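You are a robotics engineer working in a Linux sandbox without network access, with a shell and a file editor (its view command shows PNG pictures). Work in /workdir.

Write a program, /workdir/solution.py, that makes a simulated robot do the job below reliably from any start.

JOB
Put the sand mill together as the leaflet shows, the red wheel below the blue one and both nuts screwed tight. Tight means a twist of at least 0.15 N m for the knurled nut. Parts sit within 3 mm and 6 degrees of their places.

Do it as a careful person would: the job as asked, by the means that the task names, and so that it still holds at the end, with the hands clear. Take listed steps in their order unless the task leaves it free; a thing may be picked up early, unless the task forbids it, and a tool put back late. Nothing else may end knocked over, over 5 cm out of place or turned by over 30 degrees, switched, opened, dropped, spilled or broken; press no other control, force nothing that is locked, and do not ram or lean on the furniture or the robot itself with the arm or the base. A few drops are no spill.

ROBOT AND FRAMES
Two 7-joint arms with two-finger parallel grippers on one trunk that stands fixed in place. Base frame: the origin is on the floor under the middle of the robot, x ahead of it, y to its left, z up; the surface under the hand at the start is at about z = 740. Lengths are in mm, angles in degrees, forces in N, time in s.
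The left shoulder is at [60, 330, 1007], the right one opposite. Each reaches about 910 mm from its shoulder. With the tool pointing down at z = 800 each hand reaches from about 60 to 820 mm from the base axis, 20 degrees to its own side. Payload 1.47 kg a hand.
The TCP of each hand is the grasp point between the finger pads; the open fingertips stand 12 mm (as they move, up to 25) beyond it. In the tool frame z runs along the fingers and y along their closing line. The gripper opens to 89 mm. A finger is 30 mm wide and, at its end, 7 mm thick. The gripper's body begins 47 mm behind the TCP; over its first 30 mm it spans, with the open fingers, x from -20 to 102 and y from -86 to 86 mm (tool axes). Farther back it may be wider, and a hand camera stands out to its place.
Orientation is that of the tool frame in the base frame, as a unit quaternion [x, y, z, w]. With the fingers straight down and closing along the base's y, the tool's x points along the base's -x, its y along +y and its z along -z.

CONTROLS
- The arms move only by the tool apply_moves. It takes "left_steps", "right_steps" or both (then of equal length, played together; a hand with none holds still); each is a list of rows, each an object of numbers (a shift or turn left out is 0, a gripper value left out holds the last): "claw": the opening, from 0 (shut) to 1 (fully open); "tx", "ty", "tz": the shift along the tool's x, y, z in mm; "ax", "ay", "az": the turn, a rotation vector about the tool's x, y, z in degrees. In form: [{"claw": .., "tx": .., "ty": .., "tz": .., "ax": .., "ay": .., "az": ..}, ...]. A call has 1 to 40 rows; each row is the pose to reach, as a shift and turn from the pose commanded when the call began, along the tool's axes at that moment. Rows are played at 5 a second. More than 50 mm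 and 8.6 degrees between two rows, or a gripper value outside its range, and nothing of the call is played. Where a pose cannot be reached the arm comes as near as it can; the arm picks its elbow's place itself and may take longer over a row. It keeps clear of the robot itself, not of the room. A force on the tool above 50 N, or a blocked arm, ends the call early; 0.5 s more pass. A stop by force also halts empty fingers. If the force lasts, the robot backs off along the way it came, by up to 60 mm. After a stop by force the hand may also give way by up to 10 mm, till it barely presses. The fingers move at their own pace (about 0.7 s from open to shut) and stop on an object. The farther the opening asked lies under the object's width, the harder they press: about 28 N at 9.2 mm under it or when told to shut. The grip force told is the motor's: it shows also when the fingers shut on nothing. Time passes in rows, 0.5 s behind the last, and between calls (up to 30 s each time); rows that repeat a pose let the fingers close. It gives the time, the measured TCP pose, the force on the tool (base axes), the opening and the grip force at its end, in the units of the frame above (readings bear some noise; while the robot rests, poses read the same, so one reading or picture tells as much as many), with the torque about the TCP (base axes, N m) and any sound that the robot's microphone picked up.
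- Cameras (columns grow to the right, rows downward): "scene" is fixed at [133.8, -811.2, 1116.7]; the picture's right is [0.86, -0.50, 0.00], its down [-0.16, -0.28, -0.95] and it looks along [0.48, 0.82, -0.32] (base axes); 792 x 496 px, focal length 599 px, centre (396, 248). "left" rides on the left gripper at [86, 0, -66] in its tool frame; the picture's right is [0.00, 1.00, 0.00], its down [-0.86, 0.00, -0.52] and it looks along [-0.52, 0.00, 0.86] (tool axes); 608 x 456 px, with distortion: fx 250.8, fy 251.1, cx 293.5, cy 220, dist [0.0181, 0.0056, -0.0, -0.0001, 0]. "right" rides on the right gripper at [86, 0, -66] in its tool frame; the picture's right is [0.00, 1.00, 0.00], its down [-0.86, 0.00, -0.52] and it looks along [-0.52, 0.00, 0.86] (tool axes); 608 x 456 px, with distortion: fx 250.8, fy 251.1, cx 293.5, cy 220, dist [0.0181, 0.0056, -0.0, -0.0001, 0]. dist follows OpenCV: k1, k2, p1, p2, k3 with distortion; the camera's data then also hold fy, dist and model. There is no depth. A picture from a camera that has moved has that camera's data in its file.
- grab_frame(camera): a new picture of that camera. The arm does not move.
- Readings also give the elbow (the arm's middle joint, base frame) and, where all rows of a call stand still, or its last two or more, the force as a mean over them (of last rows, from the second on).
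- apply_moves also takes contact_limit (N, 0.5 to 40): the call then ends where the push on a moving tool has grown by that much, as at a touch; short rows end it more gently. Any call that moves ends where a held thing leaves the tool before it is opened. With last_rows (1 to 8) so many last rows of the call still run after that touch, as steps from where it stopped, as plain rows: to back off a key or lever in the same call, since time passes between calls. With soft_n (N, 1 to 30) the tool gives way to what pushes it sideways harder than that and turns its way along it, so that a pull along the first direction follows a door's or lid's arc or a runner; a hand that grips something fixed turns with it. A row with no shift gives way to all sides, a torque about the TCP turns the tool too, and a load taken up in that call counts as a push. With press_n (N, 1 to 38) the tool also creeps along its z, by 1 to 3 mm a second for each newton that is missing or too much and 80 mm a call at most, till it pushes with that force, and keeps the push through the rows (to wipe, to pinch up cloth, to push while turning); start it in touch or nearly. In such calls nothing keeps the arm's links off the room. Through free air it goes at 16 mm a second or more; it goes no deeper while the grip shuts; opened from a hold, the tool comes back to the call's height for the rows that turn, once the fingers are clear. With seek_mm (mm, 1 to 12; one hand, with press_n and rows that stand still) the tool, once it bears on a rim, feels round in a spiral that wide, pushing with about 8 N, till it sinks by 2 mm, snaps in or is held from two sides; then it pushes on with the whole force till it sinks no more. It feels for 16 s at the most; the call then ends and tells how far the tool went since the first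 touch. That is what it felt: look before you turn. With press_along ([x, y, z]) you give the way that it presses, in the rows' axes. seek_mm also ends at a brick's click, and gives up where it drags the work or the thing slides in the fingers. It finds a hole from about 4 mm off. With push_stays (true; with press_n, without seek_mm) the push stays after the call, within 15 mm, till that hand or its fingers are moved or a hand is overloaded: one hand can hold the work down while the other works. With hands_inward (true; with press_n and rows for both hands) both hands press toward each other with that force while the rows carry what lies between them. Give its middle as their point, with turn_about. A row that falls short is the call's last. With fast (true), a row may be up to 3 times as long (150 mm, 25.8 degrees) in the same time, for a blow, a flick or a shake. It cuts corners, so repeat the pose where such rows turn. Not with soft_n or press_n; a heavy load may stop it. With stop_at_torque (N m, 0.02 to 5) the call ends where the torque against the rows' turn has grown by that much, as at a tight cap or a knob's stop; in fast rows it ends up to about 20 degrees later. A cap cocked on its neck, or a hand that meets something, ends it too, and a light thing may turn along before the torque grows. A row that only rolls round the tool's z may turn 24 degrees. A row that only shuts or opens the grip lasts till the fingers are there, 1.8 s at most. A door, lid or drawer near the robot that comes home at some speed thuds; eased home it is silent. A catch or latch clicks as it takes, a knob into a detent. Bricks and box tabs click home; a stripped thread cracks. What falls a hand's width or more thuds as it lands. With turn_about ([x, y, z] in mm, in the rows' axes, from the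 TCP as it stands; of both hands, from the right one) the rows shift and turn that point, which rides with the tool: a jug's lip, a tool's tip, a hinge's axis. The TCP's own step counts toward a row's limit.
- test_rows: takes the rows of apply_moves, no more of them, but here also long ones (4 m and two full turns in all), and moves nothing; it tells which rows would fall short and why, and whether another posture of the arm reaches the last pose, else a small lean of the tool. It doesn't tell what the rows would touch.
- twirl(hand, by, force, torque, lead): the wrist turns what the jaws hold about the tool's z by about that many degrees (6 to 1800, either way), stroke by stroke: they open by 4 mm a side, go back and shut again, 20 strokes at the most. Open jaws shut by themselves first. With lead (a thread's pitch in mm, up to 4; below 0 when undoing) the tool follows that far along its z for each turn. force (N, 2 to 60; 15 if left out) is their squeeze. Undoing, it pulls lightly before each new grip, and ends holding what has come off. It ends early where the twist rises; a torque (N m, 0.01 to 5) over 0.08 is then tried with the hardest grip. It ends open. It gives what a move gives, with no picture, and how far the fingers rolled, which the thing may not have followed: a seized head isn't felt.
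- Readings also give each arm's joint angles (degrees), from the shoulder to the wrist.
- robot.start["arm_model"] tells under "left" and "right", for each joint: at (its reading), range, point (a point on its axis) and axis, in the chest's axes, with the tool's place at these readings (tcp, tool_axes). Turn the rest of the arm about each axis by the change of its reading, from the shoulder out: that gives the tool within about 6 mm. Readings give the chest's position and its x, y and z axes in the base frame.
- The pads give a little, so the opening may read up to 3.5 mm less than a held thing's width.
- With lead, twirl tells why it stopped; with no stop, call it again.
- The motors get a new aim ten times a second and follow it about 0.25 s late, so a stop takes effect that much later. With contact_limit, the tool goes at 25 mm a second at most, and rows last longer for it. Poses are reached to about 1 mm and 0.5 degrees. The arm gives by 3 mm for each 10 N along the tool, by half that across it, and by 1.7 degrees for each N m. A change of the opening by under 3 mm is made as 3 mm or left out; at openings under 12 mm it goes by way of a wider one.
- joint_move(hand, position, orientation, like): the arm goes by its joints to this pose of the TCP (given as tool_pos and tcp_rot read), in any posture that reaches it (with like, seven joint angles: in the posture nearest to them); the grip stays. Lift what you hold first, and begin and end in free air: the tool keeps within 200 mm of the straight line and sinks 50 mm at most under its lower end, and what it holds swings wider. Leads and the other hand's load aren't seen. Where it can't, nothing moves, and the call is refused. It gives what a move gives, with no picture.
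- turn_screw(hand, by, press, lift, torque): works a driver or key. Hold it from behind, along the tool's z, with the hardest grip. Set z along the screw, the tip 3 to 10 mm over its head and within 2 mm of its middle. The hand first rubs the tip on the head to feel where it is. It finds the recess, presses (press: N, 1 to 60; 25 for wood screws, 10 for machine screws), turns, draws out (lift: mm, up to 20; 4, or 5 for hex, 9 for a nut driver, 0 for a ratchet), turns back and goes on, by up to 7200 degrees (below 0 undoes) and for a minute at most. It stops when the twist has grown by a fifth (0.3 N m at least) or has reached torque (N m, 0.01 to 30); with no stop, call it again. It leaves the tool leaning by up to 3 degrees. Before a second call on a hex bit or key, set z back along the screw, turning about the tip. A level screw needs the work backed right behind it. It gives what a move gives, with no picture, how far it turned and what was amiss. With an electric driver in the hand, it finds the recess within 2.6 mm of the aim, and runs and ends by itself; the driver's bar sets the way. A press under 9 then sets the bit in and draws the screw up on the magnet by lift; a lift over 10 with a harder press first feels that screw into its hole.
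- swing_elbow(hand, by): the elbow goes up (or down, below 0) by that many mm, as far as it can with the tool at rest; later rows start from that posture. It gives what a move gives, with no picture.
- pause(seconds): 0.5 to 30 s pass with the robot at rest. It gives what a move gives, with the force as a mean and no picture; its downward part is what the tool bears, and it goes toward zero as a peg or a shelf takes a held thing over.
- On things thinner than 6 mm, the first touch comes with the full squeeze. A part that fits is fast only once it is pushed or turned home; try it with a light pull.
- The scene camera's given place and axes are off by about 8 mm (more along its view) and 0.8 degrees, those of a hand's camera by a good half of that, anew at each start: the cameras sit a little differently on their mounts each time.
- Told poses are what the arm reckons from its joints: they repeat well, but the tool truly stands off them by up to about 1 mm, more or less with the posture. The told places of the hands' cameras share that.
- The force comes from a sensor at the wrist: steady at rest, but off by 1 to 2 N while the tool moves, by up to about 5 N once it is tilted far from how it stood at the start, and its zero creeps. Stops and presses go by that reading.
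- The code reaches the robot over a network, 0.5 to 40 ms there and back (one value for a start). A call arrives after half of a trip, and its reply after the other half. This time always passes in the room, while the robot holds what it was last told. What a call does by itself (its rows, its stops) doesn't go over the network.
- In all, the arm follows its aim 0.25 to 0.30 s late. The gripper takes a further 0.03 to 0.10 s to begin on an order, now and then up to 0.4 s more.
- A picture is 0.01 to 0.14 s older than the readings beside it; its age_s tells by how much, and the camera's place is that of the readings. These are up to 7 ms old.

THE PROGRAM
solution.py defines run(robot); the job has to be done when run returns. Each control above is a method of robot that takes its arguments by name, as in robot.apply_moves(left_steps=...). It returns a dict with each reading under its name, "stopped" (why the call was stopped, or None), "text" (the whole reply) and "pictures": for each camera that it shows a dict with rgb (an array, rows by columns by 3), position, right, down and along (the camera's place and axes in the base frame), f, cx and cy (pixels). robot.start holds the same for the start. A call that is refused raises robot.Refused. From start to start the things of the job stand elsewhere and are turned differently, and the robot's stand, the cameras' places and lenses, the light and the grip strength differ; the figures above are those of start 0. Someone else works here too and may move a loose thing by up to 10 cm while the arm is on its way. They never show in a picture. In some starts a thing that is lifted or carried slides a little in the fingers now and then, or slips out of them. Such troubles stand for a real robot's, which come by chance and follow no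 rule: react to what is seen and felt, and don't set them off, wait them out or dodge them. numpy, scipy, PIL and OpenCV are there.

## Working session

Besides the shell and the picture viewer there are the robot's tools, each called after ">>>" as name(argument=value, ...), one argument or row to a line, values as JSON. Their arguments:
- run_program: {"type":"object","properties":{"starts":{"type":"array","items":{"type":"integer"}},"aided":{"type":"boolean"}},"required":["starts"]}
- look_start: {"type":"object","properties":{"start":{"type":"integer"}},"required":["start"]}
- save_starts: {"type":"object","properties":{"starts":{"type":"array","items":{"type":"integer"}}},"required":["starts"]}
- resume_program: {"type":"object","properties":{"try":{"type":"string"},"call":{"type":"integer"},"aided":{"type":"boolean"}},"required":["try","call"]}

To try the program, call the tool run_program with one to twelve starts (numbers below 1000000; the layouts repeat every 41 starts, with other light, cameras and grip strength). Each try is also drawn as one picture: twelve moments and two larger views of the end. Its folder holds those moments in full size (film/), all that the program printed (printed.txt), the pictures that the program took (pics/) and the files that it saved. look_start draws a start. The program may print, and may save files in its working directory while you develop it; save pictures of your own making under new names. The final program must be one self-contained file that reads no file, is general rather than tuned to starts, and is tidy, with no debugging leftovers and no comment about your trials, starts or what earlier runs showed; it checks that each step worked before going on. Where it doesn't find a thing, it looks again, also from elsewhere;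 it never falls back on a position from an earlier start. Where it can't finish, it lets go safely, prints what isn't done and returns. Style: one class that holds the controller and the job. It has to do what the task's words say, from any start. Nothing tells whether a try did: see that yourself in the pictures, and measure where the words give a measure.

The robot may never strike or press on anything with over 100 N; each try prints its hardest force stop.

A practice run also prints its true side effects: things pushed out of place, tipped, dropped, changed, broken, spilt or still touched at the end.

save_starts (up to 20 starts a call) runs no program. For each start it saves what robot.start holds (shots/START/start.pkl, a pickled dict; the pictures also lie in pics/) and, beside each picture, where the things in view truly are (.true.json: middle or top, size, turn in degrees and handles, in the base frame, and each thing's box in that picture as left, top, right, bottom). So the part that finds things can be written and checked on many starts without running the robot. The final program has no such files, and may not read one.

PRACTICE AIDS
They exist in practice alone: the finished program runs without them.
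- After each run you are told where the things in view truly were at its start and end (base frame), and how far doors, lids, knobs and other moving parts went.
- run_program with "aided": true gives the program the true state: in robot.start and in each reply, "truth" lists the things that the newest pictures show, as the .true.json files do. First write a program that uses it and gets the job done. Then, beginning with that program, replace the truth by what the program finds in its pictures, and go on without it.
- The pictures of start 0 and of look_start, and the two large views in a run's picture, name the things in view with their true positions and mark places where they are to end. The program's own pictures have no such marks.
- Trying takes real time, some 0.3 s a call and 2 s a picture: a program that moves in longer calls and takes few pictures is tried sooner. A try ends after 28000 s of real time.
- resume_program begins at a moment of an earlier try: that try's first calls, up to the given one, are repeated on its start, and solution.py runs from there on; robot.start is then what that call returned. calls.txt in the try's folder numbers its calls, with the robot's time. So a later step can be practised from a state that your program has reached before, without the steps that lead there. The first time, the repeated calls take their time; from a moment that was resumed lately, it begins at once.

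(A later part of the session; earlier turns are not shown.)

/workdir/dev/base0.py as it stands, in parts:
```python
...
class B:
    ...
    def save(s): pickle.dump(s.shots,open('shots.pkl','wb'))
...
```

View /tmp/last9.png

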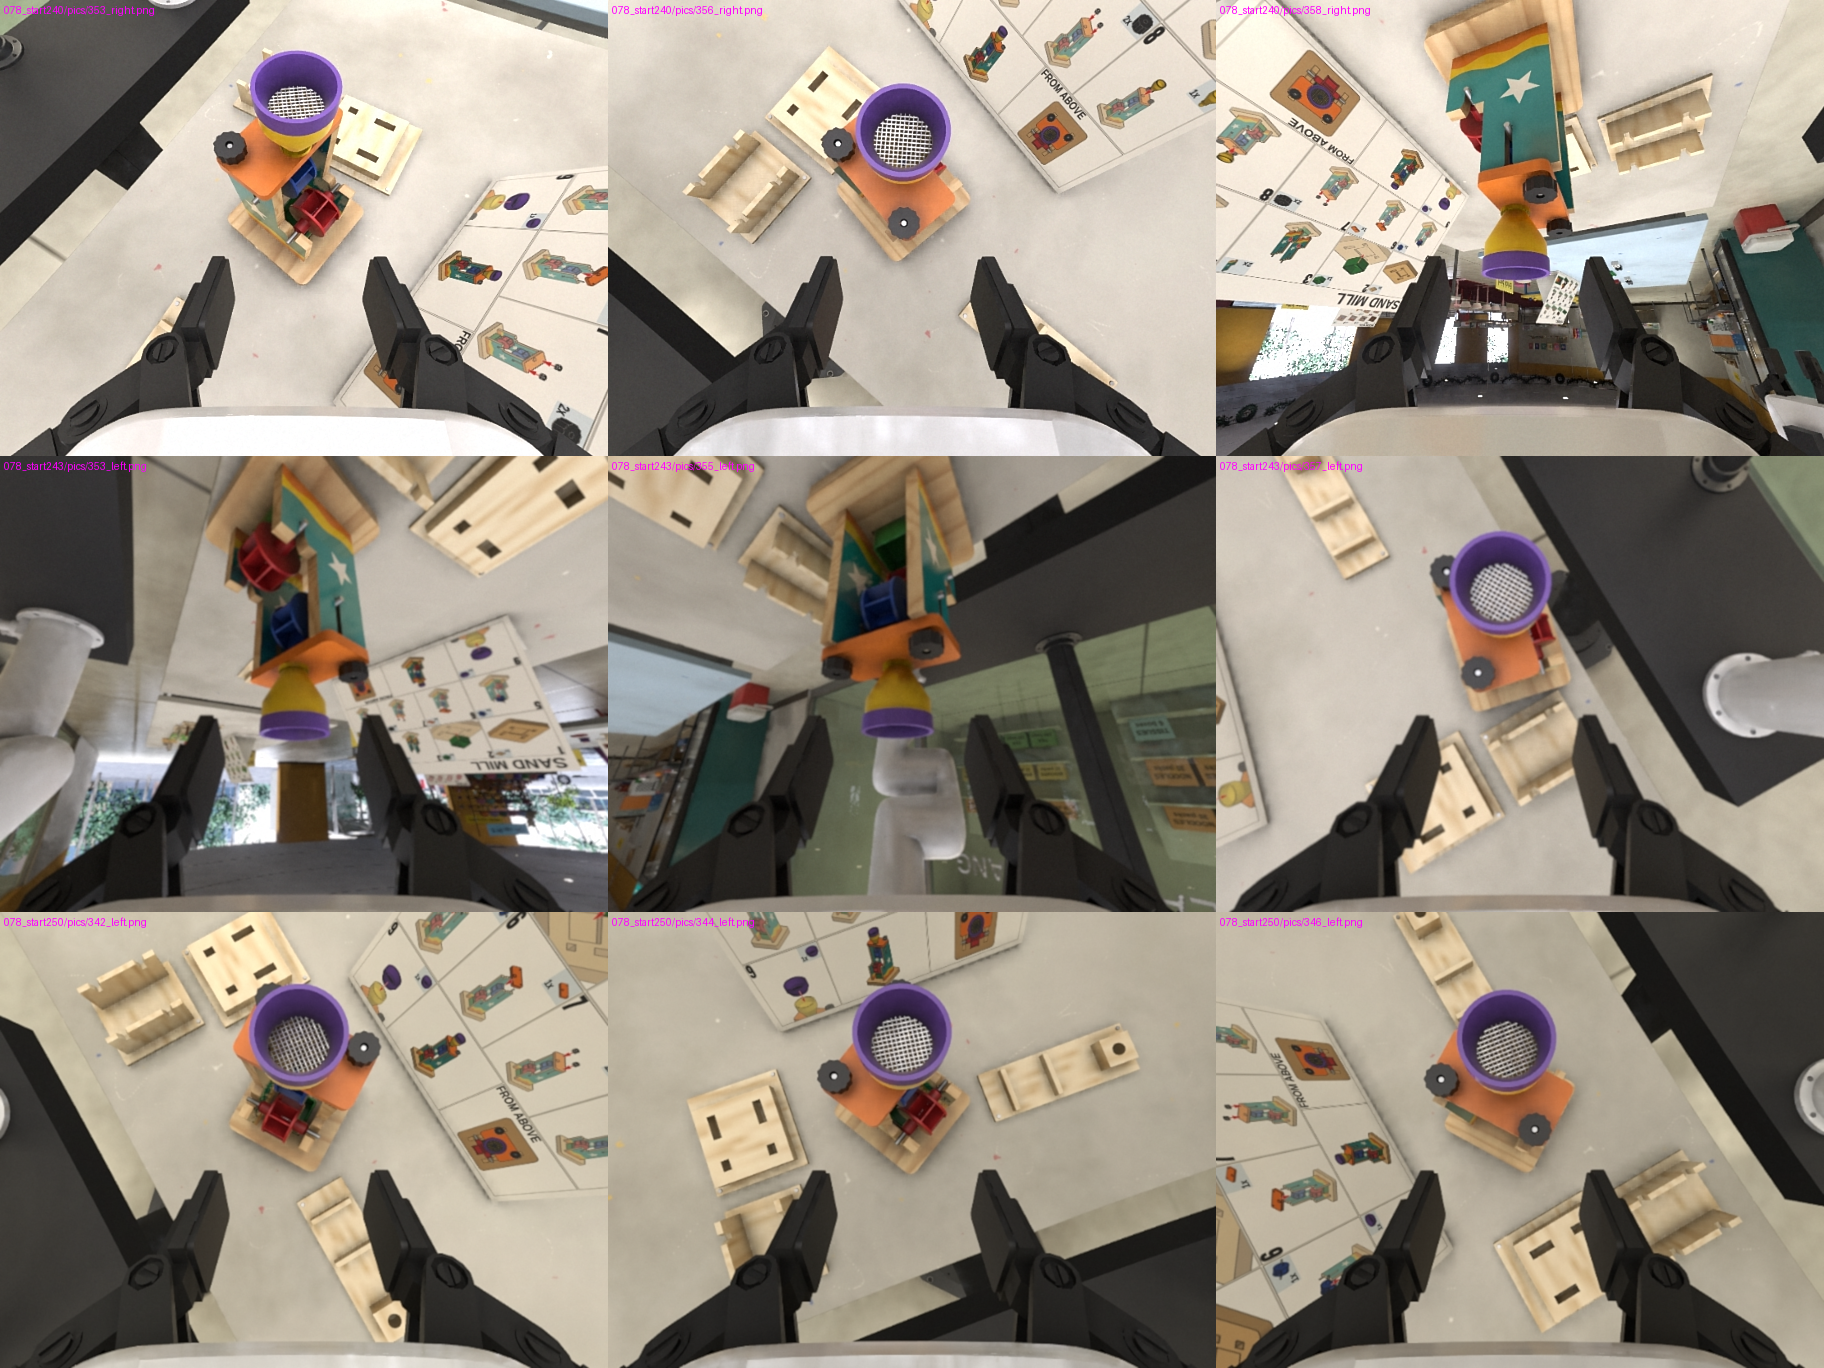

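>>> run_program(
  starts=[252,253,254,255,256,257,258,259,260,261,262,263],
)

```text
start 252: the program ran to its end; ended at 832 s after 311 calls; force stops 0; side effects: none; picture: runs/079_start252/film.png
truly, at the start (base frame, mm): mill base middle [527.0, 35.0, 751.0], turned 73.0 degrees; catch tub middle [534.0, -219.0, 755.0], turned 127.0 degrees; mill side middle [692.0, 315.0, 847.0], turned -90.0 degrees; mill side middle [692.0, 245.0, 847.0], turned -90.0 degrees; paddle wheel middle [557.0, 395.0, 768.0], turned -178.0 degrees; paddle wheel middle [489.0, 193.0, 768.0], turned -17.0 degrees; mill bridge middle [625.0, -151.0, 763.0], turned -87.0 degrees; mill funnel middle [682.0, -18.0, 771.0], turned -101.0 degrees; mill sieve middle [484.0, -356.0, 750.0], turned -162.0 degrees; knurled nut middle [788.0, 84.0, 746.0], turned 97.0 degrees; knurled nut middle [768.0, -2.0, 746.0], turned -1.0 degrees
truly, at the end (base frame, mm): mill base middle [525.0, 38.0, 751.0], turned 73.0 degrees; catch tub middle [534.0, 35.0, 772.0], turned -17.0 degrees; mill side middle [538.0, 77.0, 848.0], turned 73.0 degrees; mill side middle [514.0, -2.0, 848.0], turned 72.0 degrees; paddle wheel middle [553.0, 28.0, 824.0], turned 73.0 degrees; paddle wheel middle [513.0, 41.0, 884.0], turned -107.0 degrees; mill bridge middle [509.0, 43.0, 932.0], turned 73.0 degrees; mill funnel middle [524.0, 38.0, 954.0], turned -103.0 degrees; mill sieve middle [524.0, 38.0, 986.0], turned -150.0 degrees; knurled nut middle [503.0, 87.0, 943.0], turned 42.0 degrees; knurled nut middle [479.0, 9.0, 943.0], turned 128.0 degrees
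The sand mill is built, and both nuts are tight.

start 253: the program ran to its end; ended at 809 s after 296 calls; force stops 0; side effects: none; picture: runs/079_start253/film.png
truly, at the start (base frame, mm): mill base middle [680.0, 50.0, 751.0], turned 46.0 degrees; catch tub middle [807.0, -339.0, 755.0], turned -29.0 degrees; mill side middle [692.0, 265.0, 847.0], turned -90.0 degrees; mill side middle [692.0, 195.0, 847.0], turned -90.0 degrees; paddle wheel middle [438.0, 185.0, 768.0], turned -67.0 degrees; paddle wheel middle [475.0, 322.0, 768.0], turned -115.0 degrees; mill bridge middle [620.0, -210.0, 763.0], turned -87.0 degrees; mill funnel middle [457.0, -159.0, 771.0], turned -73.0 degrees; mill sieve middle [523.0, -43.0, 750.0], turned -2.0 degrees; knurled nut middle [535.0, -126.0, 746.0], turned -44.0 degrees; knurled nut middle [692.0, -123.0, 746.0], turned 59.0 degrees
truly, at the end (base frame, mm): mill base middle [615.0, 21.0, 751.0], turned 46.0 degrees; catch tub middle [622.0, 13.0, 772.0], turned -44.0 degrees; mill side middle [644.0, 49.0, 848.0], turned 46.0 degrees; mill side middle [587.0, -9.0, 848.0], turned 46.0 degrees; paddle wheel middle [637.0, 0.0, 824.0], turned -135.0 degrees; paddle wheel middle [606.0, 30.0, 884.0], turned -134.0 degrees; mill bridge middle [603.0, 32.0, 932.0], turned 45.0 degrees; mill funnel middle [614.0, 22.0, 954.0], turned -28.0 degrees; mill sieve middle [614.0, 22.0, 986.0], turned -137.0 degrees; knurled nut middle [618.0, 75.0, 943.0], turned 5.0 degrees; knurled nut middle [561.0, 16.0, 943.0], turned 87.0 degrees
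The sand mill is built, and both nuts are tight.

start 254: the program ran to its end; ended at 877 s after 316 calls; force stops 0; side effects: none; picture: runs/079_start254/film.png
truly, at the start (base frame, mm): mill base middle [572.0, 65.0, 751.0], turned -169.0 degrees; catch tub middle [445.0, -178.0, 755.0], turned 110.0 degrees; mill side middle [642.0, 265.0, 847.0], turned -90.0 degrees; mill side middle [642.0, 195.0, 847.0], turned -90.0 degrees; paddle wheel middle [401.0, 8.0, 768.0], turned 48.0 degrees; paddle wheel middle [406.0, 330.0, 772.0], turned 70.0 degrees; mill bridge middle [564.0, -245.0, 763.0], turned -90.0 degrees; mill funnel middle [789.0, -294.0, 771.0], turned -89.0 degrees; mill sieve middle [557.0, -101.0, 750.0], turned -22.0 degrees; knurled nut middle [416.0, -372.0, 746.0], turned -109.0 degrees; knurled nut middle [659.0, -401.0, 746.0], turned 160.0 degrees
truly, at the end (base frame, mm): mill base middle [574.0, 69.0, 751.0], turned -169.0 degrees; catch tub middle [573.0, 80.0, 772.0], turned 101.0 degrees; mill side middle [534.0, 62.0, 848.0], turned -169.0 degrees; mill side middle [615.0, 78.0, 848.0], turned -169.0 degrees; paddle wheel middle [569.0, 99.0, 824.0], turned 12.0 degrees; paddle wheel middle [576.0, 57.0, 884.0], turned 12.0 degrees; mill bridge middle [577.0, 52.0, 932.0], turned -168.0 degrees; mill funnel middle [573.0, 67.0, 954.0], turned -103.0 degrees; mill sieve middle [573.0, 67.0, 986.0], turned 19.0 degrees; knurled nut middle [622.0, 42.0, 943.0], turned -16.0 degrees; knurled nut middle [541.0, 26.0, 943.0], turned 136.0 degrees
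The sand mill is built, and both nuts are tight.

start 255: the program ran to its end; ended at 792 s after 286 calls; force stops 0; side effects: none; picture: runs/079_start255/film.png
truly, at the start (base frame, mm): mill base middle [520.0, 140.0, 751.0], turned 96.0 degrees; catch tub middle [665.0, 117.0, 755.0], turned -158.0 degrees; mill side middle [642.0, 365.0, 847.0], turned -90.0 degrees; mill side middle [642.0, 295.0, 847.0], turned -90.0 degrees; paddle wheel middle [439.0, 340.0, 779.0], turned -90.0 degrees; paddle wheel middle [511.0, 340.0, 779.0], turned -90.0 degrees; mill bridge middle [575.0, -137.0, 762.0], turned -83.0 degrees; mill funnel middle [496.0, -338.0, 771.0], turned -3.0 degrees; mill sieve middle [487.0, -253.0, 750.0], turned -64.0 degrees; knurled nut middle [694.0, -75.0, 746.0], turned 86.0 degrees; knurled nut middle [476.0, -29.0, 746.0], turned -31.0 degrees
truly, at the end (base frame, mm): mill base middle [517.0, 135.0, 751.0], turned 97.0 degrees; mill side middle [514.0, 177.0, 848.0], turned 97.0 degrees; mill side middle [523.0, 95.0, 847.0], turned 97.0 degrees; paddle wheel middle [547.0, 138.0, 824.0], turned -84.0 degrees; paddle wheel middle [505.0, 134.0, 884.0], turned -84.0 degrees; mill bridge middle [501.0, 133.0, 932.0], turned 95.0 degrees; mill funnel middle [516.0, 135.0, 954.0], turned -167.0 degrees; mill sieve middle [516.0, 135.0, 986.0], turned 109.0 degrees; knurled nut middle [478.0, 172.0, 943.0], turned 154.0 degrees; knurled nut middle [486.0, 90.0, 943.0], turned 22.0 degrees
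The sand mill is built, and both nuts are tight.

start 256: the program ran to its end; ended at 787 s after 281 calls; force stops 0; side effects: none; picture: runs/079_start256/film.png
truly, at the start (base frame, mm): mill base middle [596.0, 147.0, 751.0], turned 103.0 degrees; catch tub middle [738.0, -159.0, 755.0], turned -100.0 degrees; mill side middle [692.0, 365.0, 847.0], turned -90.0 degrees; mill side middle [692.0, 295.0, 847.0], turned -90.0 degrees; paddle wheel middle [752.0, 145.0, 768.0], turned -100.0 degrees; paddle wheel middle [441.0, 458.0, 768.0], turned 20.0 degrees; mill bridge middle [625.0, -101.0, 763.0], turned -85.0 degrees; mill funnel middle [461.0, -29.0, 771.0], turned 140.0 degrees; mill sieve middle [528.0, -225.0, 750.0], turned 135.0 degrees; knurled nut middle [622.0, -318.0, 746.0], turned 134.0 degrees; knurled nut middle [426.0, -206.0, 746.0], turned -89.0 degrees
truly, at the end (base frame, mm): mill base middle [593.0, 143.0, 751.0], turned 103.0 degrees; catch tub middle [603.0, 145.0, 772.0], turned -77.0 degrees; mill side middle [585.0, 184.0, 847.0], turned 103.0 degrees; mill side middle [603.0, 103.0, 847.0], turned 103.0 degrees; paddle wheel middle [622.0, 151.0, 824.0], turned -78.0 degrees; paddle wheel middle [581.0, 141.0, 884.0], turned -77.0 degrees; mill bridge middle [577.0, 140.0, 932.0], turned 102.0 degrees; mill funnel middle [592.0, 144.0, 954.0], turned 157.0 degrees; mill sieve middle [593.0, 143.0, 986.0], turned -49.0 degrees; knurled nut middle [549.0, 176.0, 943.0], turned 106.0 degrees; knurled nut middle [568.0, 95.0, 943.0], turned 65.0 degrees
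The sand mill is built, and both nuts are tight.

start 257: the program ran to its end; ended at 802 s after 283 calls; force stops 0; side effects: none; picture: runs/079_start257/film.png
truly, at the start (base frame, mm): mill base middle [555.0, 79.0, 751.0], turned -90.0 degrees; catch tub middle [645.0, -87.0, 755.0], turned -27.0 degrees; mill side middle [592.0, 315.0, 847.0], turned -90.0 degrees; mill side middle [592.0, 245.0, 847.0], turned -90.0 degrees; paddle wheel middle [421.0, 395.0, 768.0], turned -179.0 degrees; paddle wheel middle [344.0, -22.0, 768.0], turned -49.0 degrees; mill bridge middle [520.0, -160.0, 763.0], turned -87.0 degrees; mill funnel middle [385.0, -236.0, 771.0], turned -45.0 degrees; mill sieve middle [399.0, -395.0, 750.0], turned -166.0 degrees; knurled nut middle [375.0, -121.0, 746.0], turned 87.0 degrees; knurled nut middle [563.0, -57.0, 746.0], turned 8.0 degrees
truly, at the end (base frame, mm): mill base middle [560.0, 82.0, 751.0], turned -89.0 degrees; catch tub middle [550.0, 82.0, 772.0], turned 1.0 degrees; mill side middle [559.0, 41.0, 847.0], turned -89.0 degrees; mill side middle [558.0, 123.0, 847.0], turned -89.0 degrees; paddle wheel middle [529.0, 82.0, 824.0], turned -89.0 degrees; paddle wheel middle [572.0, 83.0, 884.0], turned 91.0 degrees; mill bridge middle [577.0, 82.0, 932.0], turned -89.0 degrees; mill funnel middle [562.0, 81.0, 954.0], turned 116.0 degrees; mill sieve middle [562.0, 81.0, 986.0], turned 124.0 degrees; knurled nut middle [594.0, 124.0, 943.0], turned -22.0 degrees; knurled nut middle [596.0, 41.0, 943.0], turned -126.0 degrees
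The sand mill is built, and both nuts are tight.

start 258: the program ran to its end; ended at 773 s after 273 calls; force stops 0; side effects: none; picture: runs/079_start258/film.png
truly, at the start (base frame, mm): mill base middle [521.0, 60.0, 751.0], turned -160.0 degrees; catch tub middle [712.0, -254.0, 755.0], turned 94.0 degrees; mill side middle [692.0, 315.0, 847.0], turned -90.0 degrees; mill side middle [692.0, 245.0, 847.0], turned -90.0 degrees; paddle wheel middle [689.0, 127.0, 768.0], turned 0.0 degrees; paddle wheel middle [625.0, 404.0, 768.0], turned 77.0 degrees; mill bridge middle [622.0, -167.0, 763.0], turned -85.0 degrees; mill funnel middle [451.0, -344.0, 771.0], turned 14.0 degrees; mill sieve middle [520.0, -121.0, 750.0], turned 56.0 degrees; knurled nut middle [689.0, -105.0, 746.0], turned -6.0 degrees; knurled nut middle [645.0, -365.0, 746.0], turned -14.0 degrees
truly, at the end (base frame, mm): mill base middle [525.0, 59.0, 751.0], turned -160.0 degrees; catch tub middle [522.0, 69.0, 772.0], turned 110.0 degrees; mill side middle [486.0, 46.0, 847.0], turned -160.0 degrees; mill side middle [564.0, 74.0, 847.0], turned -160.0 degrees; paddle wheel middle [514.0, 87.0, 824.0], turned 20.0 degrees; paddle wheel middle [529.0, 47.0, 884.0], turned -160.0 degrees; mill bridge middle [530.0, 44.0, 932.0], turned -160.0 degrees; mill funnel middle [525.0, 58.0, 954.0], turned 50.0 degrees; mill sieve middle [525.0, 57.0, 986.0], turned 60.0 degrees; knurled nut middle [498.0, 12.0, 943.0], turned -15.0 degrees; knurled nut middle [576.0, 39.0, 943.0], turned -10.0 degrees
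The sand mill is built, and both nuts are tight.

start 259: the program ran to its end; ended at 972 s after 385 calls; force stops 0; side effects: none; picture: runs/079_start259/film.png
truly, at the start (base frame, mm): mill base middle [696.0, 112.0, 751.0], turned -95.0 degrees; catch tub middle [471.0, -121.0, 755.0], turned -51.0 degrees; mill side middle [692.0, 315.0, 847.0], turned -90.0 degrees; mill side middle [692.0, 245.0, 847.0], turned -90.0 degrees; paddle wheel middle [440.0, 175.0, 768.0], turned -60.0 degrees; paddle wheel middle [631.0, 383.0, 768.0], turned -17.0 degrees; mill bridge middle [620.0, -160.0, 763.0], turned -87.0 degrees; mill funnel middle [530.0, -20.0, 771.0], turned -12.0 degrees; mill sieve middle [779.0, -173.0, 750.0], turned -63.0 degrees; knurled nut middle [697.0, -57.0, 746.0], turned 11.0 degrees; knurled nut middle [491.0, -264.0, 746.0], turned -49.0 degrees
truly, at the end (base frame, mm): mill base middle [626.0, 117.0, 751.0], turned -95.0 degrees; catch tub middle [616.0, 117.0, 772.0], turned -5.0 degrees; mill side middle [621.0, 76.0, 847.0], turned -95.0 degrees; mill side middle [629.0, 158.0, 847.0], turned -95.0 degrees; paddle wheel middle [596.0, 119.0, 824.0], turned 85.0 degrees; paddle wheel middle [639.0, 116.0, 884.0], turned 85.0 degrees; mill bridge middle [643.0, 115.0, 932.0], turned -94.0 degrees; mill funnel middle [628.0, 116.0, 954.0], turned 11.0 degrees; mill sieve middle [627.0, 116.0, 986.0], turned -53.0 degrees; knurled nut middle [658.0, 73.0, 943.0], turned 33.0 degrees; knurled nut middle [665.0, 155.0, 943.0], turned 72.0 degrees
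Setback: the nut 2 has slipped out of the fingers
The sand mill is built, and both nuts are tight.

start 260: the program ran to its end; ended at 816 s after 299 calls; force stops 0; side effects: none; picture: runs/079_start260/film.png
truly, at the start (base frame, mm): mill base middle [617.0, 0.0, 751.0], turned -172.0 degrees; catch tub middle [450.0, -80.0, 755.0], turned -67.0 degrees; mill side middle [642.0, 265.0, 847.0], turned -90.0 degrees; mill side middle [642.0, 195.0, 847.0], turned -90.0 degrees; paddle wheel middle [634.0, 111.0, 768.0], turned 12.0 degrees; paddle wheel middle [414.0, 132.0, 768.0], turned -26.0 degrees; mill bridge middle [565.0, -200.0, 763.0], turned -90.0 degrees; mill funnel middle [487.0, -377.0, 759.0], turned -81.0 degrees; mill sieve middle [486.0, -244.0, 750.0], turned 96.0 degrees; knurled nut middle [682.0, -119.0, 746.0], turned -117.0 degrees; knurled nut middle [748.0, 77.0, 746.0], turned 78.0 degrees
truly, at the end (base frame, mm): mill base middle [605.0, -4.0, 751.0], turned -172.0 degrees; catch tub middle [604.0, 5.0, 772.0], turned 8.0 degrees; mill side middle [564.0, -9.0, 848.0], turned -172.0 degrees; mill side middle [646.0, 2.0, 847.0], turned -172.0 degrees; paddle wheel middle [600.0, 25.0, 824.0], turned 8.0 degrees; paddle wheel middle [607.0, -17.0, 884.0], turned -172.0 degrees; mill bridge middle [607.0, -22.0, 932.0], turned -172.0 degrees; mill funnel middle [606.0, -7.0, 954.0], turned 67.0 degrees; knurled nut middle [569.0, -45.0, 943.0], turned -86.0 degrees; knurled nut middle [651.0, -34.0, 943.0], turned -16.0 degrees
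The sand mill is built, and both nuts are tight.

start 261: the program ran to its end; ended at 889 s after 320 calls; force stops 0; side effects: none; picture: runs/079_start261/film.png
truly, at the start (base frame, mm): mill base middle [585.0, -45.0, 751.0], turned 77.0 degrees; catch tub middle [512.0, -493.0, 755.0], turned -15.0 degrees; mill side middle [592.0, 215.0, 847.0], turned -90.0 degrees; mill side middle [592.0, 145.0, 847.0], turned -90.0 degrees; paddle wheel middle [362.0, 30.0, 768.0], turned 37.0 degrees; paddle wheel middle [555.0, 298.0, 768.0], turned -121.0 degrees; mill bridge middle [520.0, -260.0, 763.0], turned -87.0 degrees; mill funnel middle [404.0, -281.0, 771.0], turned 125.0 degrees; mill sieve middle [387.0, -395.0, 750.0], turned 40.0 degrees; knurled nut middle [379.0, -198.0, 746.0], turned -54.0 degrees; knurled nut middle [654.0, -338.0, 746.0], turned -67.0 degrees
truly, at the end (base frame, mm): mill base middle [589.0, -43.0, 751.0], turned 77.0 degrees; catch tub middle [600.0, -45.0, 772.0], turned 77.0 degrees; mill side middle [599.0, -3.0, 847.0], turned 76.0 degrees; mill side middle [581.0, -83.0, 847.0], turned 77.0 degrees; paddle wheel middle [619.0, -49.0, 824.0], turned -103.0 degrees; paddle wheel middle [577.0, -40.0, 884.0], turned -103.0 degrees; mill bridge middle [573.0, -38.0, 932.0], turned 77.0 degrees; mill funnel middle [588.0, -41.0, 954.0], turned 137.0 degrees; mill sieve middle [588.0, -41.0, 986.0], turned -163.0 degrees; knurled nut middle [564.0, 6.0, 943.0], turned 155.0 degrees; knurled nut middle [545.0, -74.0, 943.0], turned -5.0 degrees
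Setback: the sieve isn't where it was
The sand mill is built, and both nuts are tight.

start 262: the program ran to its end; ended at 884 s after 338 calls; force stops 0; side effects: none; picture: runs/079_start262/film.png
truly, at the start (base frame, mm): mill base middle [585.0, -37.0, 751.0], turned -141.0 degrees; catch tub middle [517.0, -473.0, 755.0], turned 12.0 degrees; mill side middle [642.0, 215.0, 847.0], turned -90.0 degrees; mill side middle [642.0, 145.0, 847.0], turned -90.0 degrees; paddle wheel middle [410.0, -57.0, 768.0], turned -62.0 degrees; paddle wheel middle [617.0, 300.0, 768.0], turned -133.0 degrees; mill bridge middle [573.0, -270.0, 763.0], turned -87.0 degrees; mill funnel middle [742.0, -373.0, 771.0], turned 91.0 degrees; mill sieve middle [441.0, -363.0, 750.0], turned 54.0 degrees; knurled nut middle [741.0, 54.0, 746.0], turned -110.0 degrees; knurled nut middle [725.0, -10.0, 746.0], turned 4.0 degrees
truly, at the end (base frame, mm): mill base middle [581.0, -38.0, 751.0], turned -141.0 degrees; mill side middle [549.0, -63.0, 848.0], turned -141.0 degrees; mill side middle [613.0, -11.0, 848.0], turned -141.0 degrees; paddle wheel middle [563.0, -14.0, 824.0], turned -141.0 degrees; paddle wheel middle [590.0, -47.0, 884.0], turned 39.0 degrees; mill bridge middle [592.0, -51.0, 932.0], turned -141.0 degrees; mill funnel middle [583.0, -39.0, 954.0], turned 3.0 degrees; mill sieve middle [583.0, -39.0, 986.0], turned 138.0 degrees; knurled nut middle [572.0, -91.0, 943.0], turned -136.0 degrees; knurled nut middle [636.0, -39.0, 943.0], turned -24.0 degrees
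Setback: the red wheel isn't where it was
The sand mill is built, and both nuts are tight.

start 263: the program ran to its end; ended at 888 s after 343 calls; force stops 0; side effects: none; picture: runs/079_start263/film.png
truly, at the start (base frame, mm): mill base middle [477.0, -106.0, 751.0], turned 4.0 degrees; catch tub middle [415.0, -290.0, 755.0], turned -12.0 degrees; mill side middle [592.0, 165.0, 847.0], turned -90.0 degrees; mill side middle [592.0, 95.0, 847.0], turned -90.0 degrees; paddle wheel middle [623.0, 248.0, 768.0], turned -38.0 degrees; paddle wheel middle [506.0, 253.0, 768.0], turned -72.0 degrees; mill bridge middle [511.0, -299.0, 763.0], turned -87.0 degrees; mill funnel middle [322.0, -460.0, 771.0], turned 2.0 degrees; mill sieve middle [454.0, -409.0, 750.0], turned -96.0 degrees; knurled nut middle [675.0, -324.0, 746.0], turned 80.0 degrees; knurled nut middle [462.0, -522.0, 746.0], turned 98.0 degrees; leaflet middle [803.0, 19.0, 873.0], turned -92.0 degrees
truly, at the end (base frame, mm): mill base middle [473.0, -104.0, 751.0], turned 3.0 degrees; catch tub middle [473.0, -113.0, 772.0], turned 3.0 degrees; mill side middle [515.0, -102.0, 847.0], turned 3.0 degrees; mill side middle [433.0, -107.0, 848.0], turned 3.0 degrees; paddle wheel middle [476.0, -134.0, 824.0], turned 3.0 degrees; paddle wheel middle [473.0, -91.0, 884.0], turned -177.0 degrees; mill bridge middle [472.0, -87.0, 932.0], turned 3.0 degrees; mill funnel middle [474.0, -101.0, 954.0], turned -86.0 degrees; mill sieve middle [474.0, -101.0, 986.0], turned 39.0 degrees; knurled nut middle [431.0, -71.0, 943.0], turned 81.0 degrees; knurled nut middle [512.0, -66.0, 943.0], turned -14.0 degrees
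Setback: the tub has slipped out of the fingers
Setback: the mill isn't where it was
The sand mill is built, and both nuts are tight.
```

```bash
cd /workdir && cat > /tmp/meas2.py <<'E'
import numpy as np
D={
252:[(525,38,73),(534,35,-17),(538,77,73),(514,-2,72),(553,28,73),(513,41,-107),(509,43,73),(524,38),(524,38),(503,87),(479,9)],
253:[(615,21,46),(622,13,-44),(644,49,46),(587,-9,46),(637,0,-135),(606,30,-134),(603,32,45),(614,22),(614,22),(618,75),(561,16)],
254:[(574,69,-169),(573,80,101),(534,62,-169),(615,78,-169),(569,99,12),(576,57,12),(577,52,-168),(573,67),(573,67),(622,42),(541,26)],
255:[(517,135,97),None,(514,177,97),(523,95,97),(547,138,-84),(505,134,-84),(501,133,95),(516,135),(516,135),(478,172),(486,90)],
256:[(593,143,103),(603,145,-77),(585,184,103),(603,103,103),(622,151,-78),(581,141,-77),(577,140,102),(592,144),(593,143),(549,176),(568,95)],
257:[(560,82,-89),(550,82,1),(559,41,-89),(558,123,-89),(529,82,-89),(572,83,91),(577,82,-89),(562,81),(562,81),(594,124),(596,41)],
258:[(525,59,-160),(522,69,110),(486,46,-160),(564,74,-160),(514,87,20),(529,47,-160),(530,44,-160),(525,58),(525,57),(498,12),(576,39)],
259:[(626,117,-95),(616,117,-5),(621,76,-95),(629,158,-95),(596,119,85),(639,116,85),(643,115,-94),(628,116),(627,116),(658,73),(665,155)],
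260:[(605,-4,-172),(604,5,8),(564,-9,-172),(646,2,-172),(600,25,8),(607,-17,-172),(607,-22,-172),(606,-7),None,(569,-45),(651,-34)],
261:[(589,-43,77),(600,-45,77),(599,-3,76),(581,-83,77),(619,-49,-103),(577,-40,-103),(573,-38,77),(588,-41),(588,-41),(564,6),(545,-74)],
262:[(581,-38,-141),None,(549,-63,-141),(613,-11,-141),(563,-14,-141),(590,-47,39),(592,-51,-141),(583,-39),(583,-39),(572,-91),(636,-39)],
263:[(473,-104,3),(473,-113,3),(515,-102,3),(433,-107,3),(476,-134,3),(473,-91,-177),(472,-87,3),(474,-101),(474,-101),(431,-71),(512,-66)]}
N=['tub','side','side','red','blue','bridge','funnel','sieve','nut','nut']
S=[(0,-10.5),(41.5,-.5),(41.5,-.5),(0,-30),(0,13),(0,17.5),(0,2.5),(0,2.5),(41.5,36.5),(41.5,36.5)]
for s,r in D.items():
    x,y,a=r[0]; c,n=np.cos(np.radians(a)),np.sin(np.radians(a)); e=[];t=[]
    for p,q,nm in zip(r[1:],S,N):
        if p is None: continue
        d=np.array([c*(p[0]-x)+n*(p[1]-y),-n*(p[0]-x)+c*(p[1]-y)]); d[0]=abs(d[0])
        e.append((round(float(np.hypot(*(d-q))),1),nm))
        if len(p)>2: t.append(abs((p[2]-a+45)%90-45))
    print(s,max(e),max(t))
E
python3 /tmp/meas2.py
python3 - <<'E'
from PIL import Image, ImageDraw
import glob
W,H=608,456
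im=Image.new('RGB',(W*3,H*3))
for r,s in enumerate((255,260,262)):
    f=sorted(p for p in glob.glob(f'/workdir/runs/079_start{s}/pics/*.png') if 'scene' not in p)[-3:]
    for c,p in enumerate(f):
        a=Image.open(p).convert('RGB'); ImageDraw.Draw(a).text((4,4),p[14:],fill=(255,0,255)); im.paste(a,(c*W,r*H))
im.save('/tmp/last9b.png')
E
cmp solution.py runs/079_start252/solution.py && echo same; grep -n -i "tub" solution.py | head -20
```

```text
252 (1.6, 'sieve') 1
253 (1.5, 'side') 1
254 (1.5, 'sieve') 1
255 (2.3, 'nut') 2
256 (2.5, 'sieve') 1
257 (1.8, 'nut') 0
258 (1.7, 'bridge') 0
259 (1.7, 'sieve') 1
260 (1.5, 'tub') 0
261 (2.0, 'sieve') 1
262 (1.5, 'nut') 0
263 (1.9, 'nut') 0
same
854:    "tub": (pose((0, -10.5, -5)), ()),
866:    "red wheel", "blue wheel", "tub", "bridge", "funnel", "sieve", "side 1", "side 2", "nut 1", "nut 2")
940:        "tub": make_kind(
1005:    """The tub's pose over its seat, shifted toward one corner along both sides, and with that corner lowest."""
1675:        """Dips a corner of the held tub into the recess, draws it into the recess's own corner and rights the tub.
1677:        Tells if the tub is then far enough in to be let go.
1679:        hand, over = self.held.hand, raised(seat, self.kit["tub"].entry + 2)
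1731:        insert = self.tip_in if name == "tub" else self.lower
```

View /tmp/last9b.png

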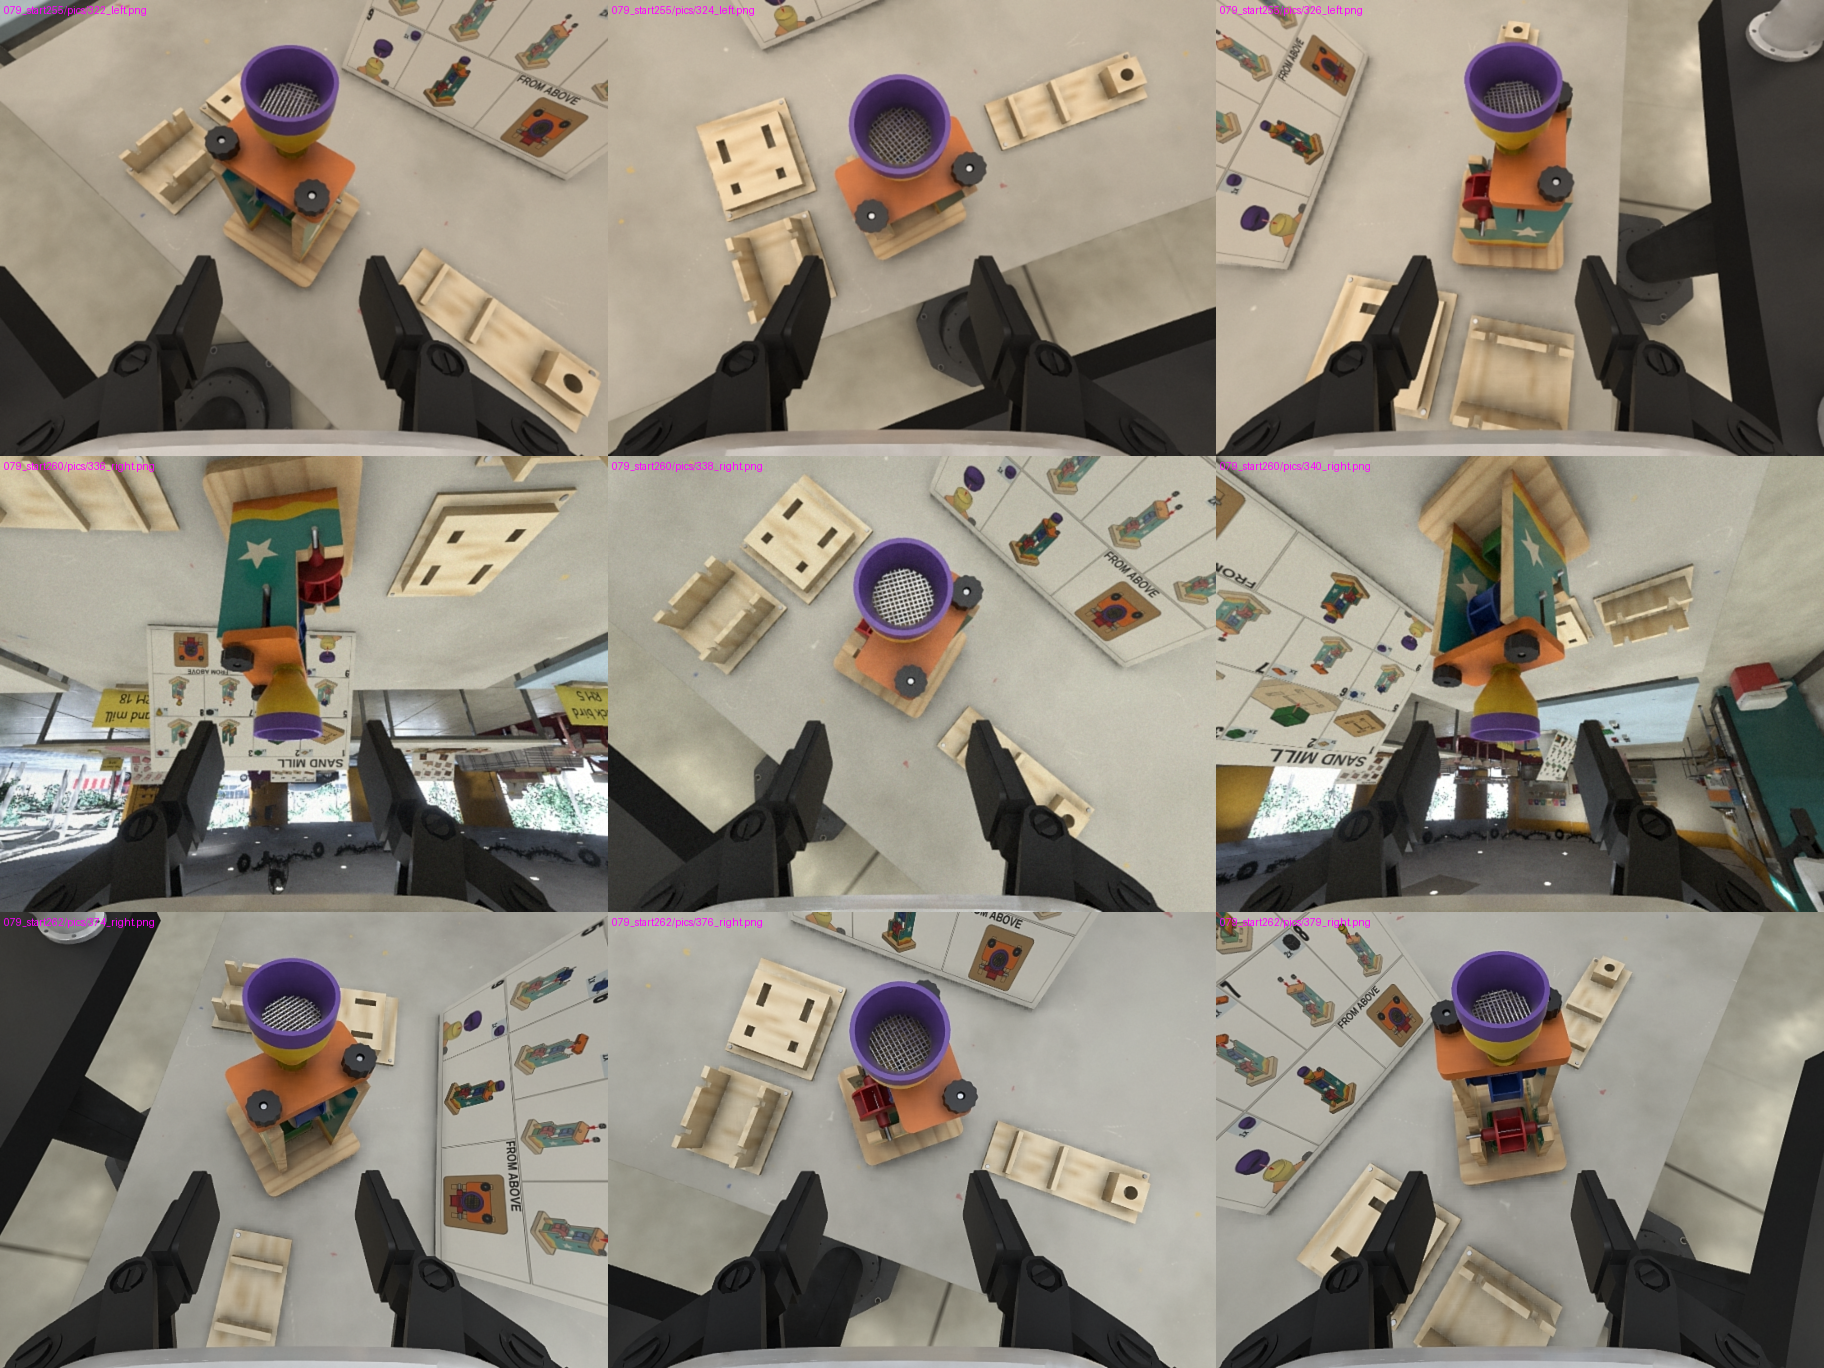

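```bash
cd /workdir && sed -n 938,946p solution.py; grep -n "0.24\|TIGHT\|torque" solution.py | head; python3 - <<'E'
from PIL import Image, ImageDraw
import glob
W,H=456,342
f=sorted(p for p in glob.glob('/workdir/runs/079_start255/pics/*.png') if 'scene' not in p)
f=[p for p in f if 50<=int(p.split('/')[-1][:3])<=135][:16]
im=Image.new('RGB',(W*4,H*4))
for i,p in enumerate(f):
    a=Image.open(p).convert('RGB').resize((W,H)); ImageDraw.Draw(a).text((4,4),p[14:],fill=(255,0,255)); im.paste(a,(i%4*W,i//4*H))
im.save('/tmp/tub255.png')
E
```

```text
            + [hold for face in (-1, 1) for hold in pinches(pose((-5 * face, 21, 135)) @ rot_y(90 * face), 65,
                                                            (-30 * face, -45 * face), both)], entry=15, ways=2),
        "tub": make_kind(
            ("green",), [solid([oblong(54, 54, 5.5), oblong(49, 49, 3)], (1.2, 29.4), creases=(1,), rounded=True),
                         solid([oblong(49.5, 49.5, 3)], (1.2, 2.5)), block((-20, -20, 0), (20, 20, 2))],
            (EYE, rot_y(90), rot_y(180)), pinches(height(10), 54, slight + steep) + pinches(under(20), 54, any_lean),
            spun(range(0, 360, 90)), entry=5),
        "bridge": make_kind(
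            ("orange",), [solid([oblong(110, 58, 7.3)] + holes, (0, 10), creases=(0, 1))], (EYE,),
1204:TWISTS = (0.08, 0.24)  # N m, for a snug and then a tight nut; in one go the whole mill might turn along
1720:        stops, turns = zip(*(self.twirl(hand, 1, force=15, torque=twist) for twist in TWISTS))
1721:        if "torque asked for" in stops[-1] and sum(turns) * PITCH > 0.6 * (self.kit["nut"].entry - LEAD_IN):
```

View /tmp/tub255.png

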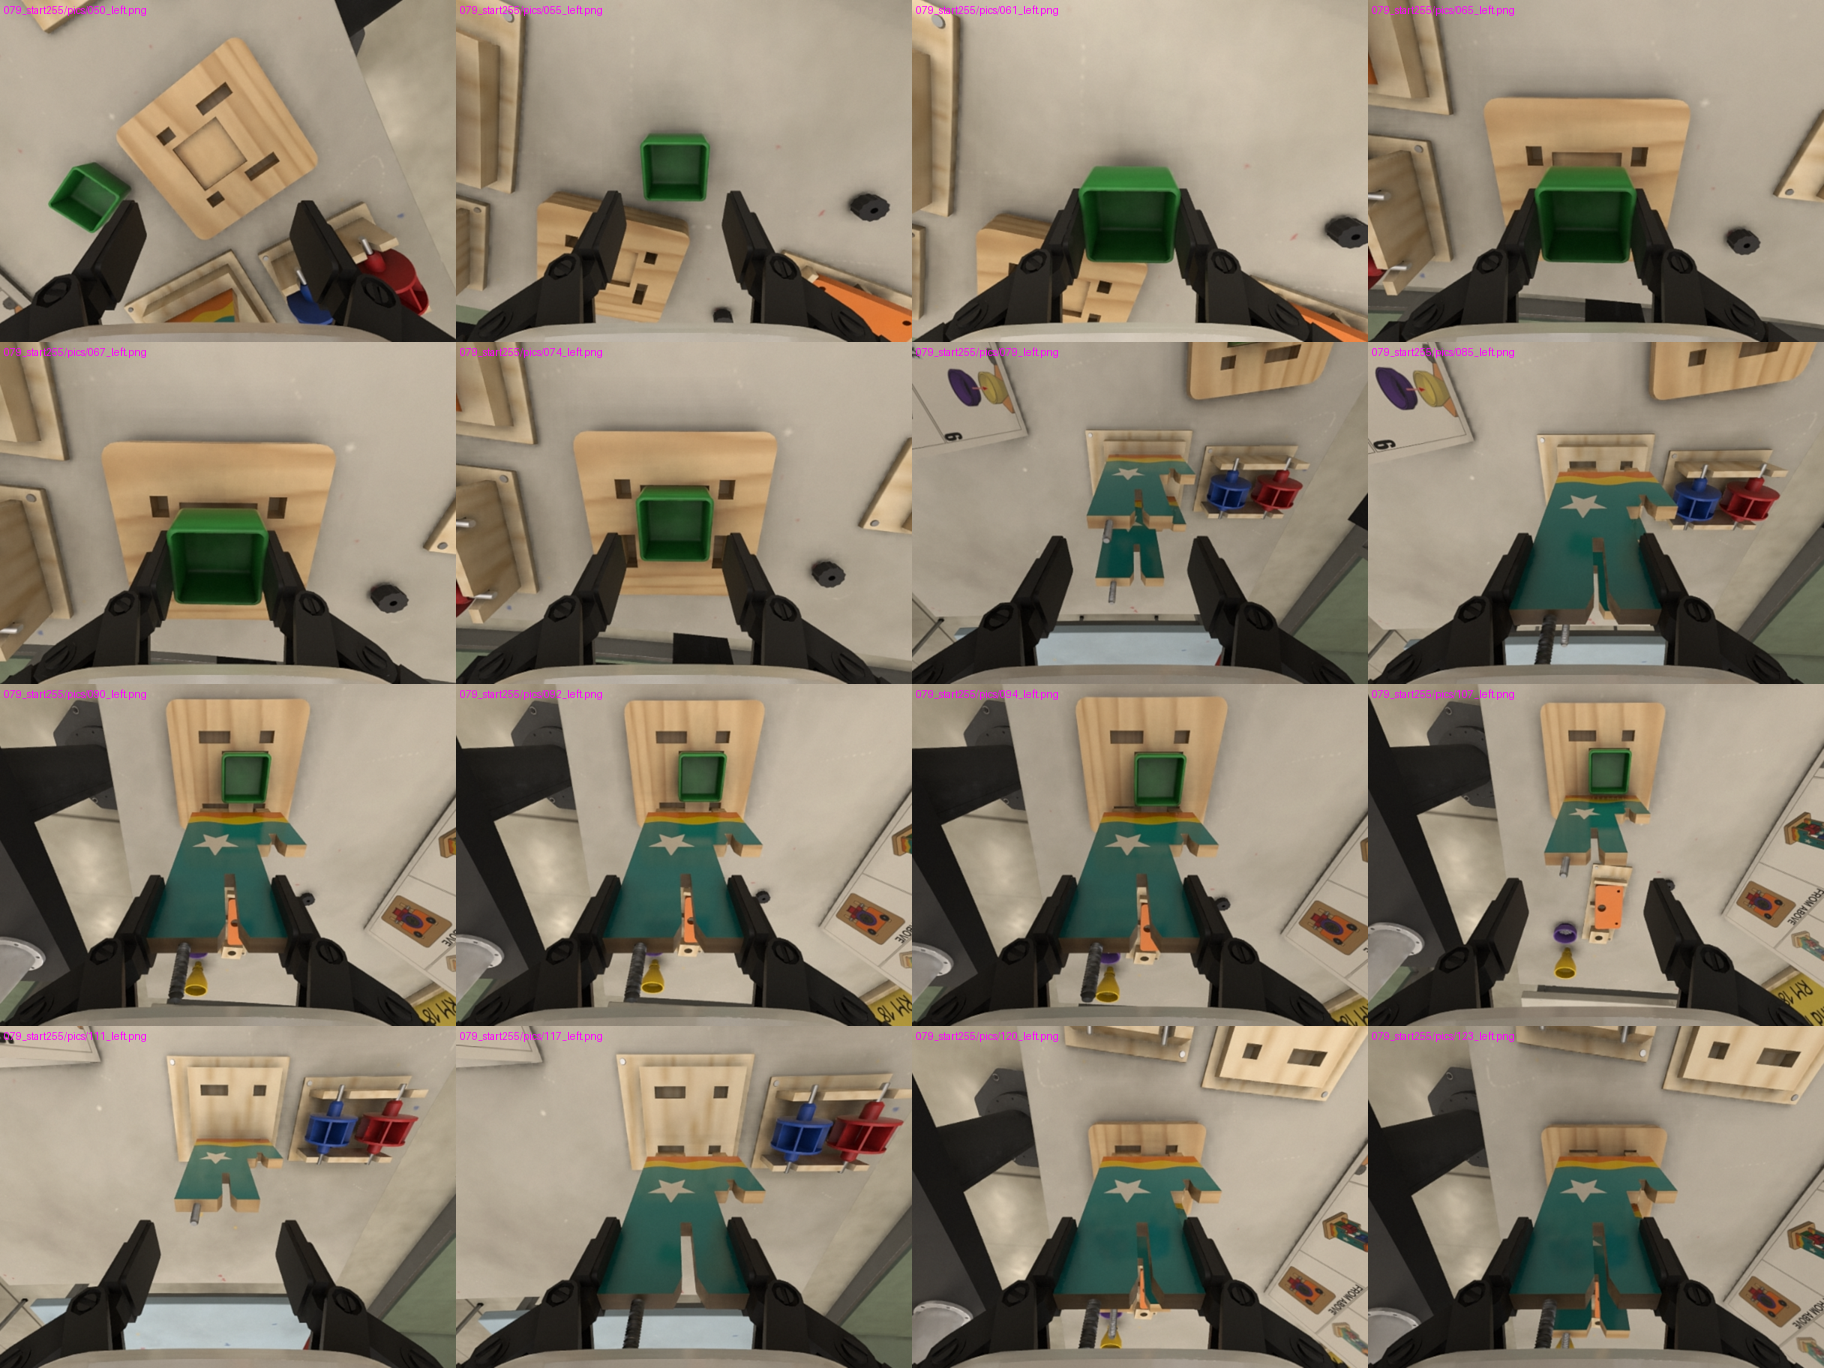

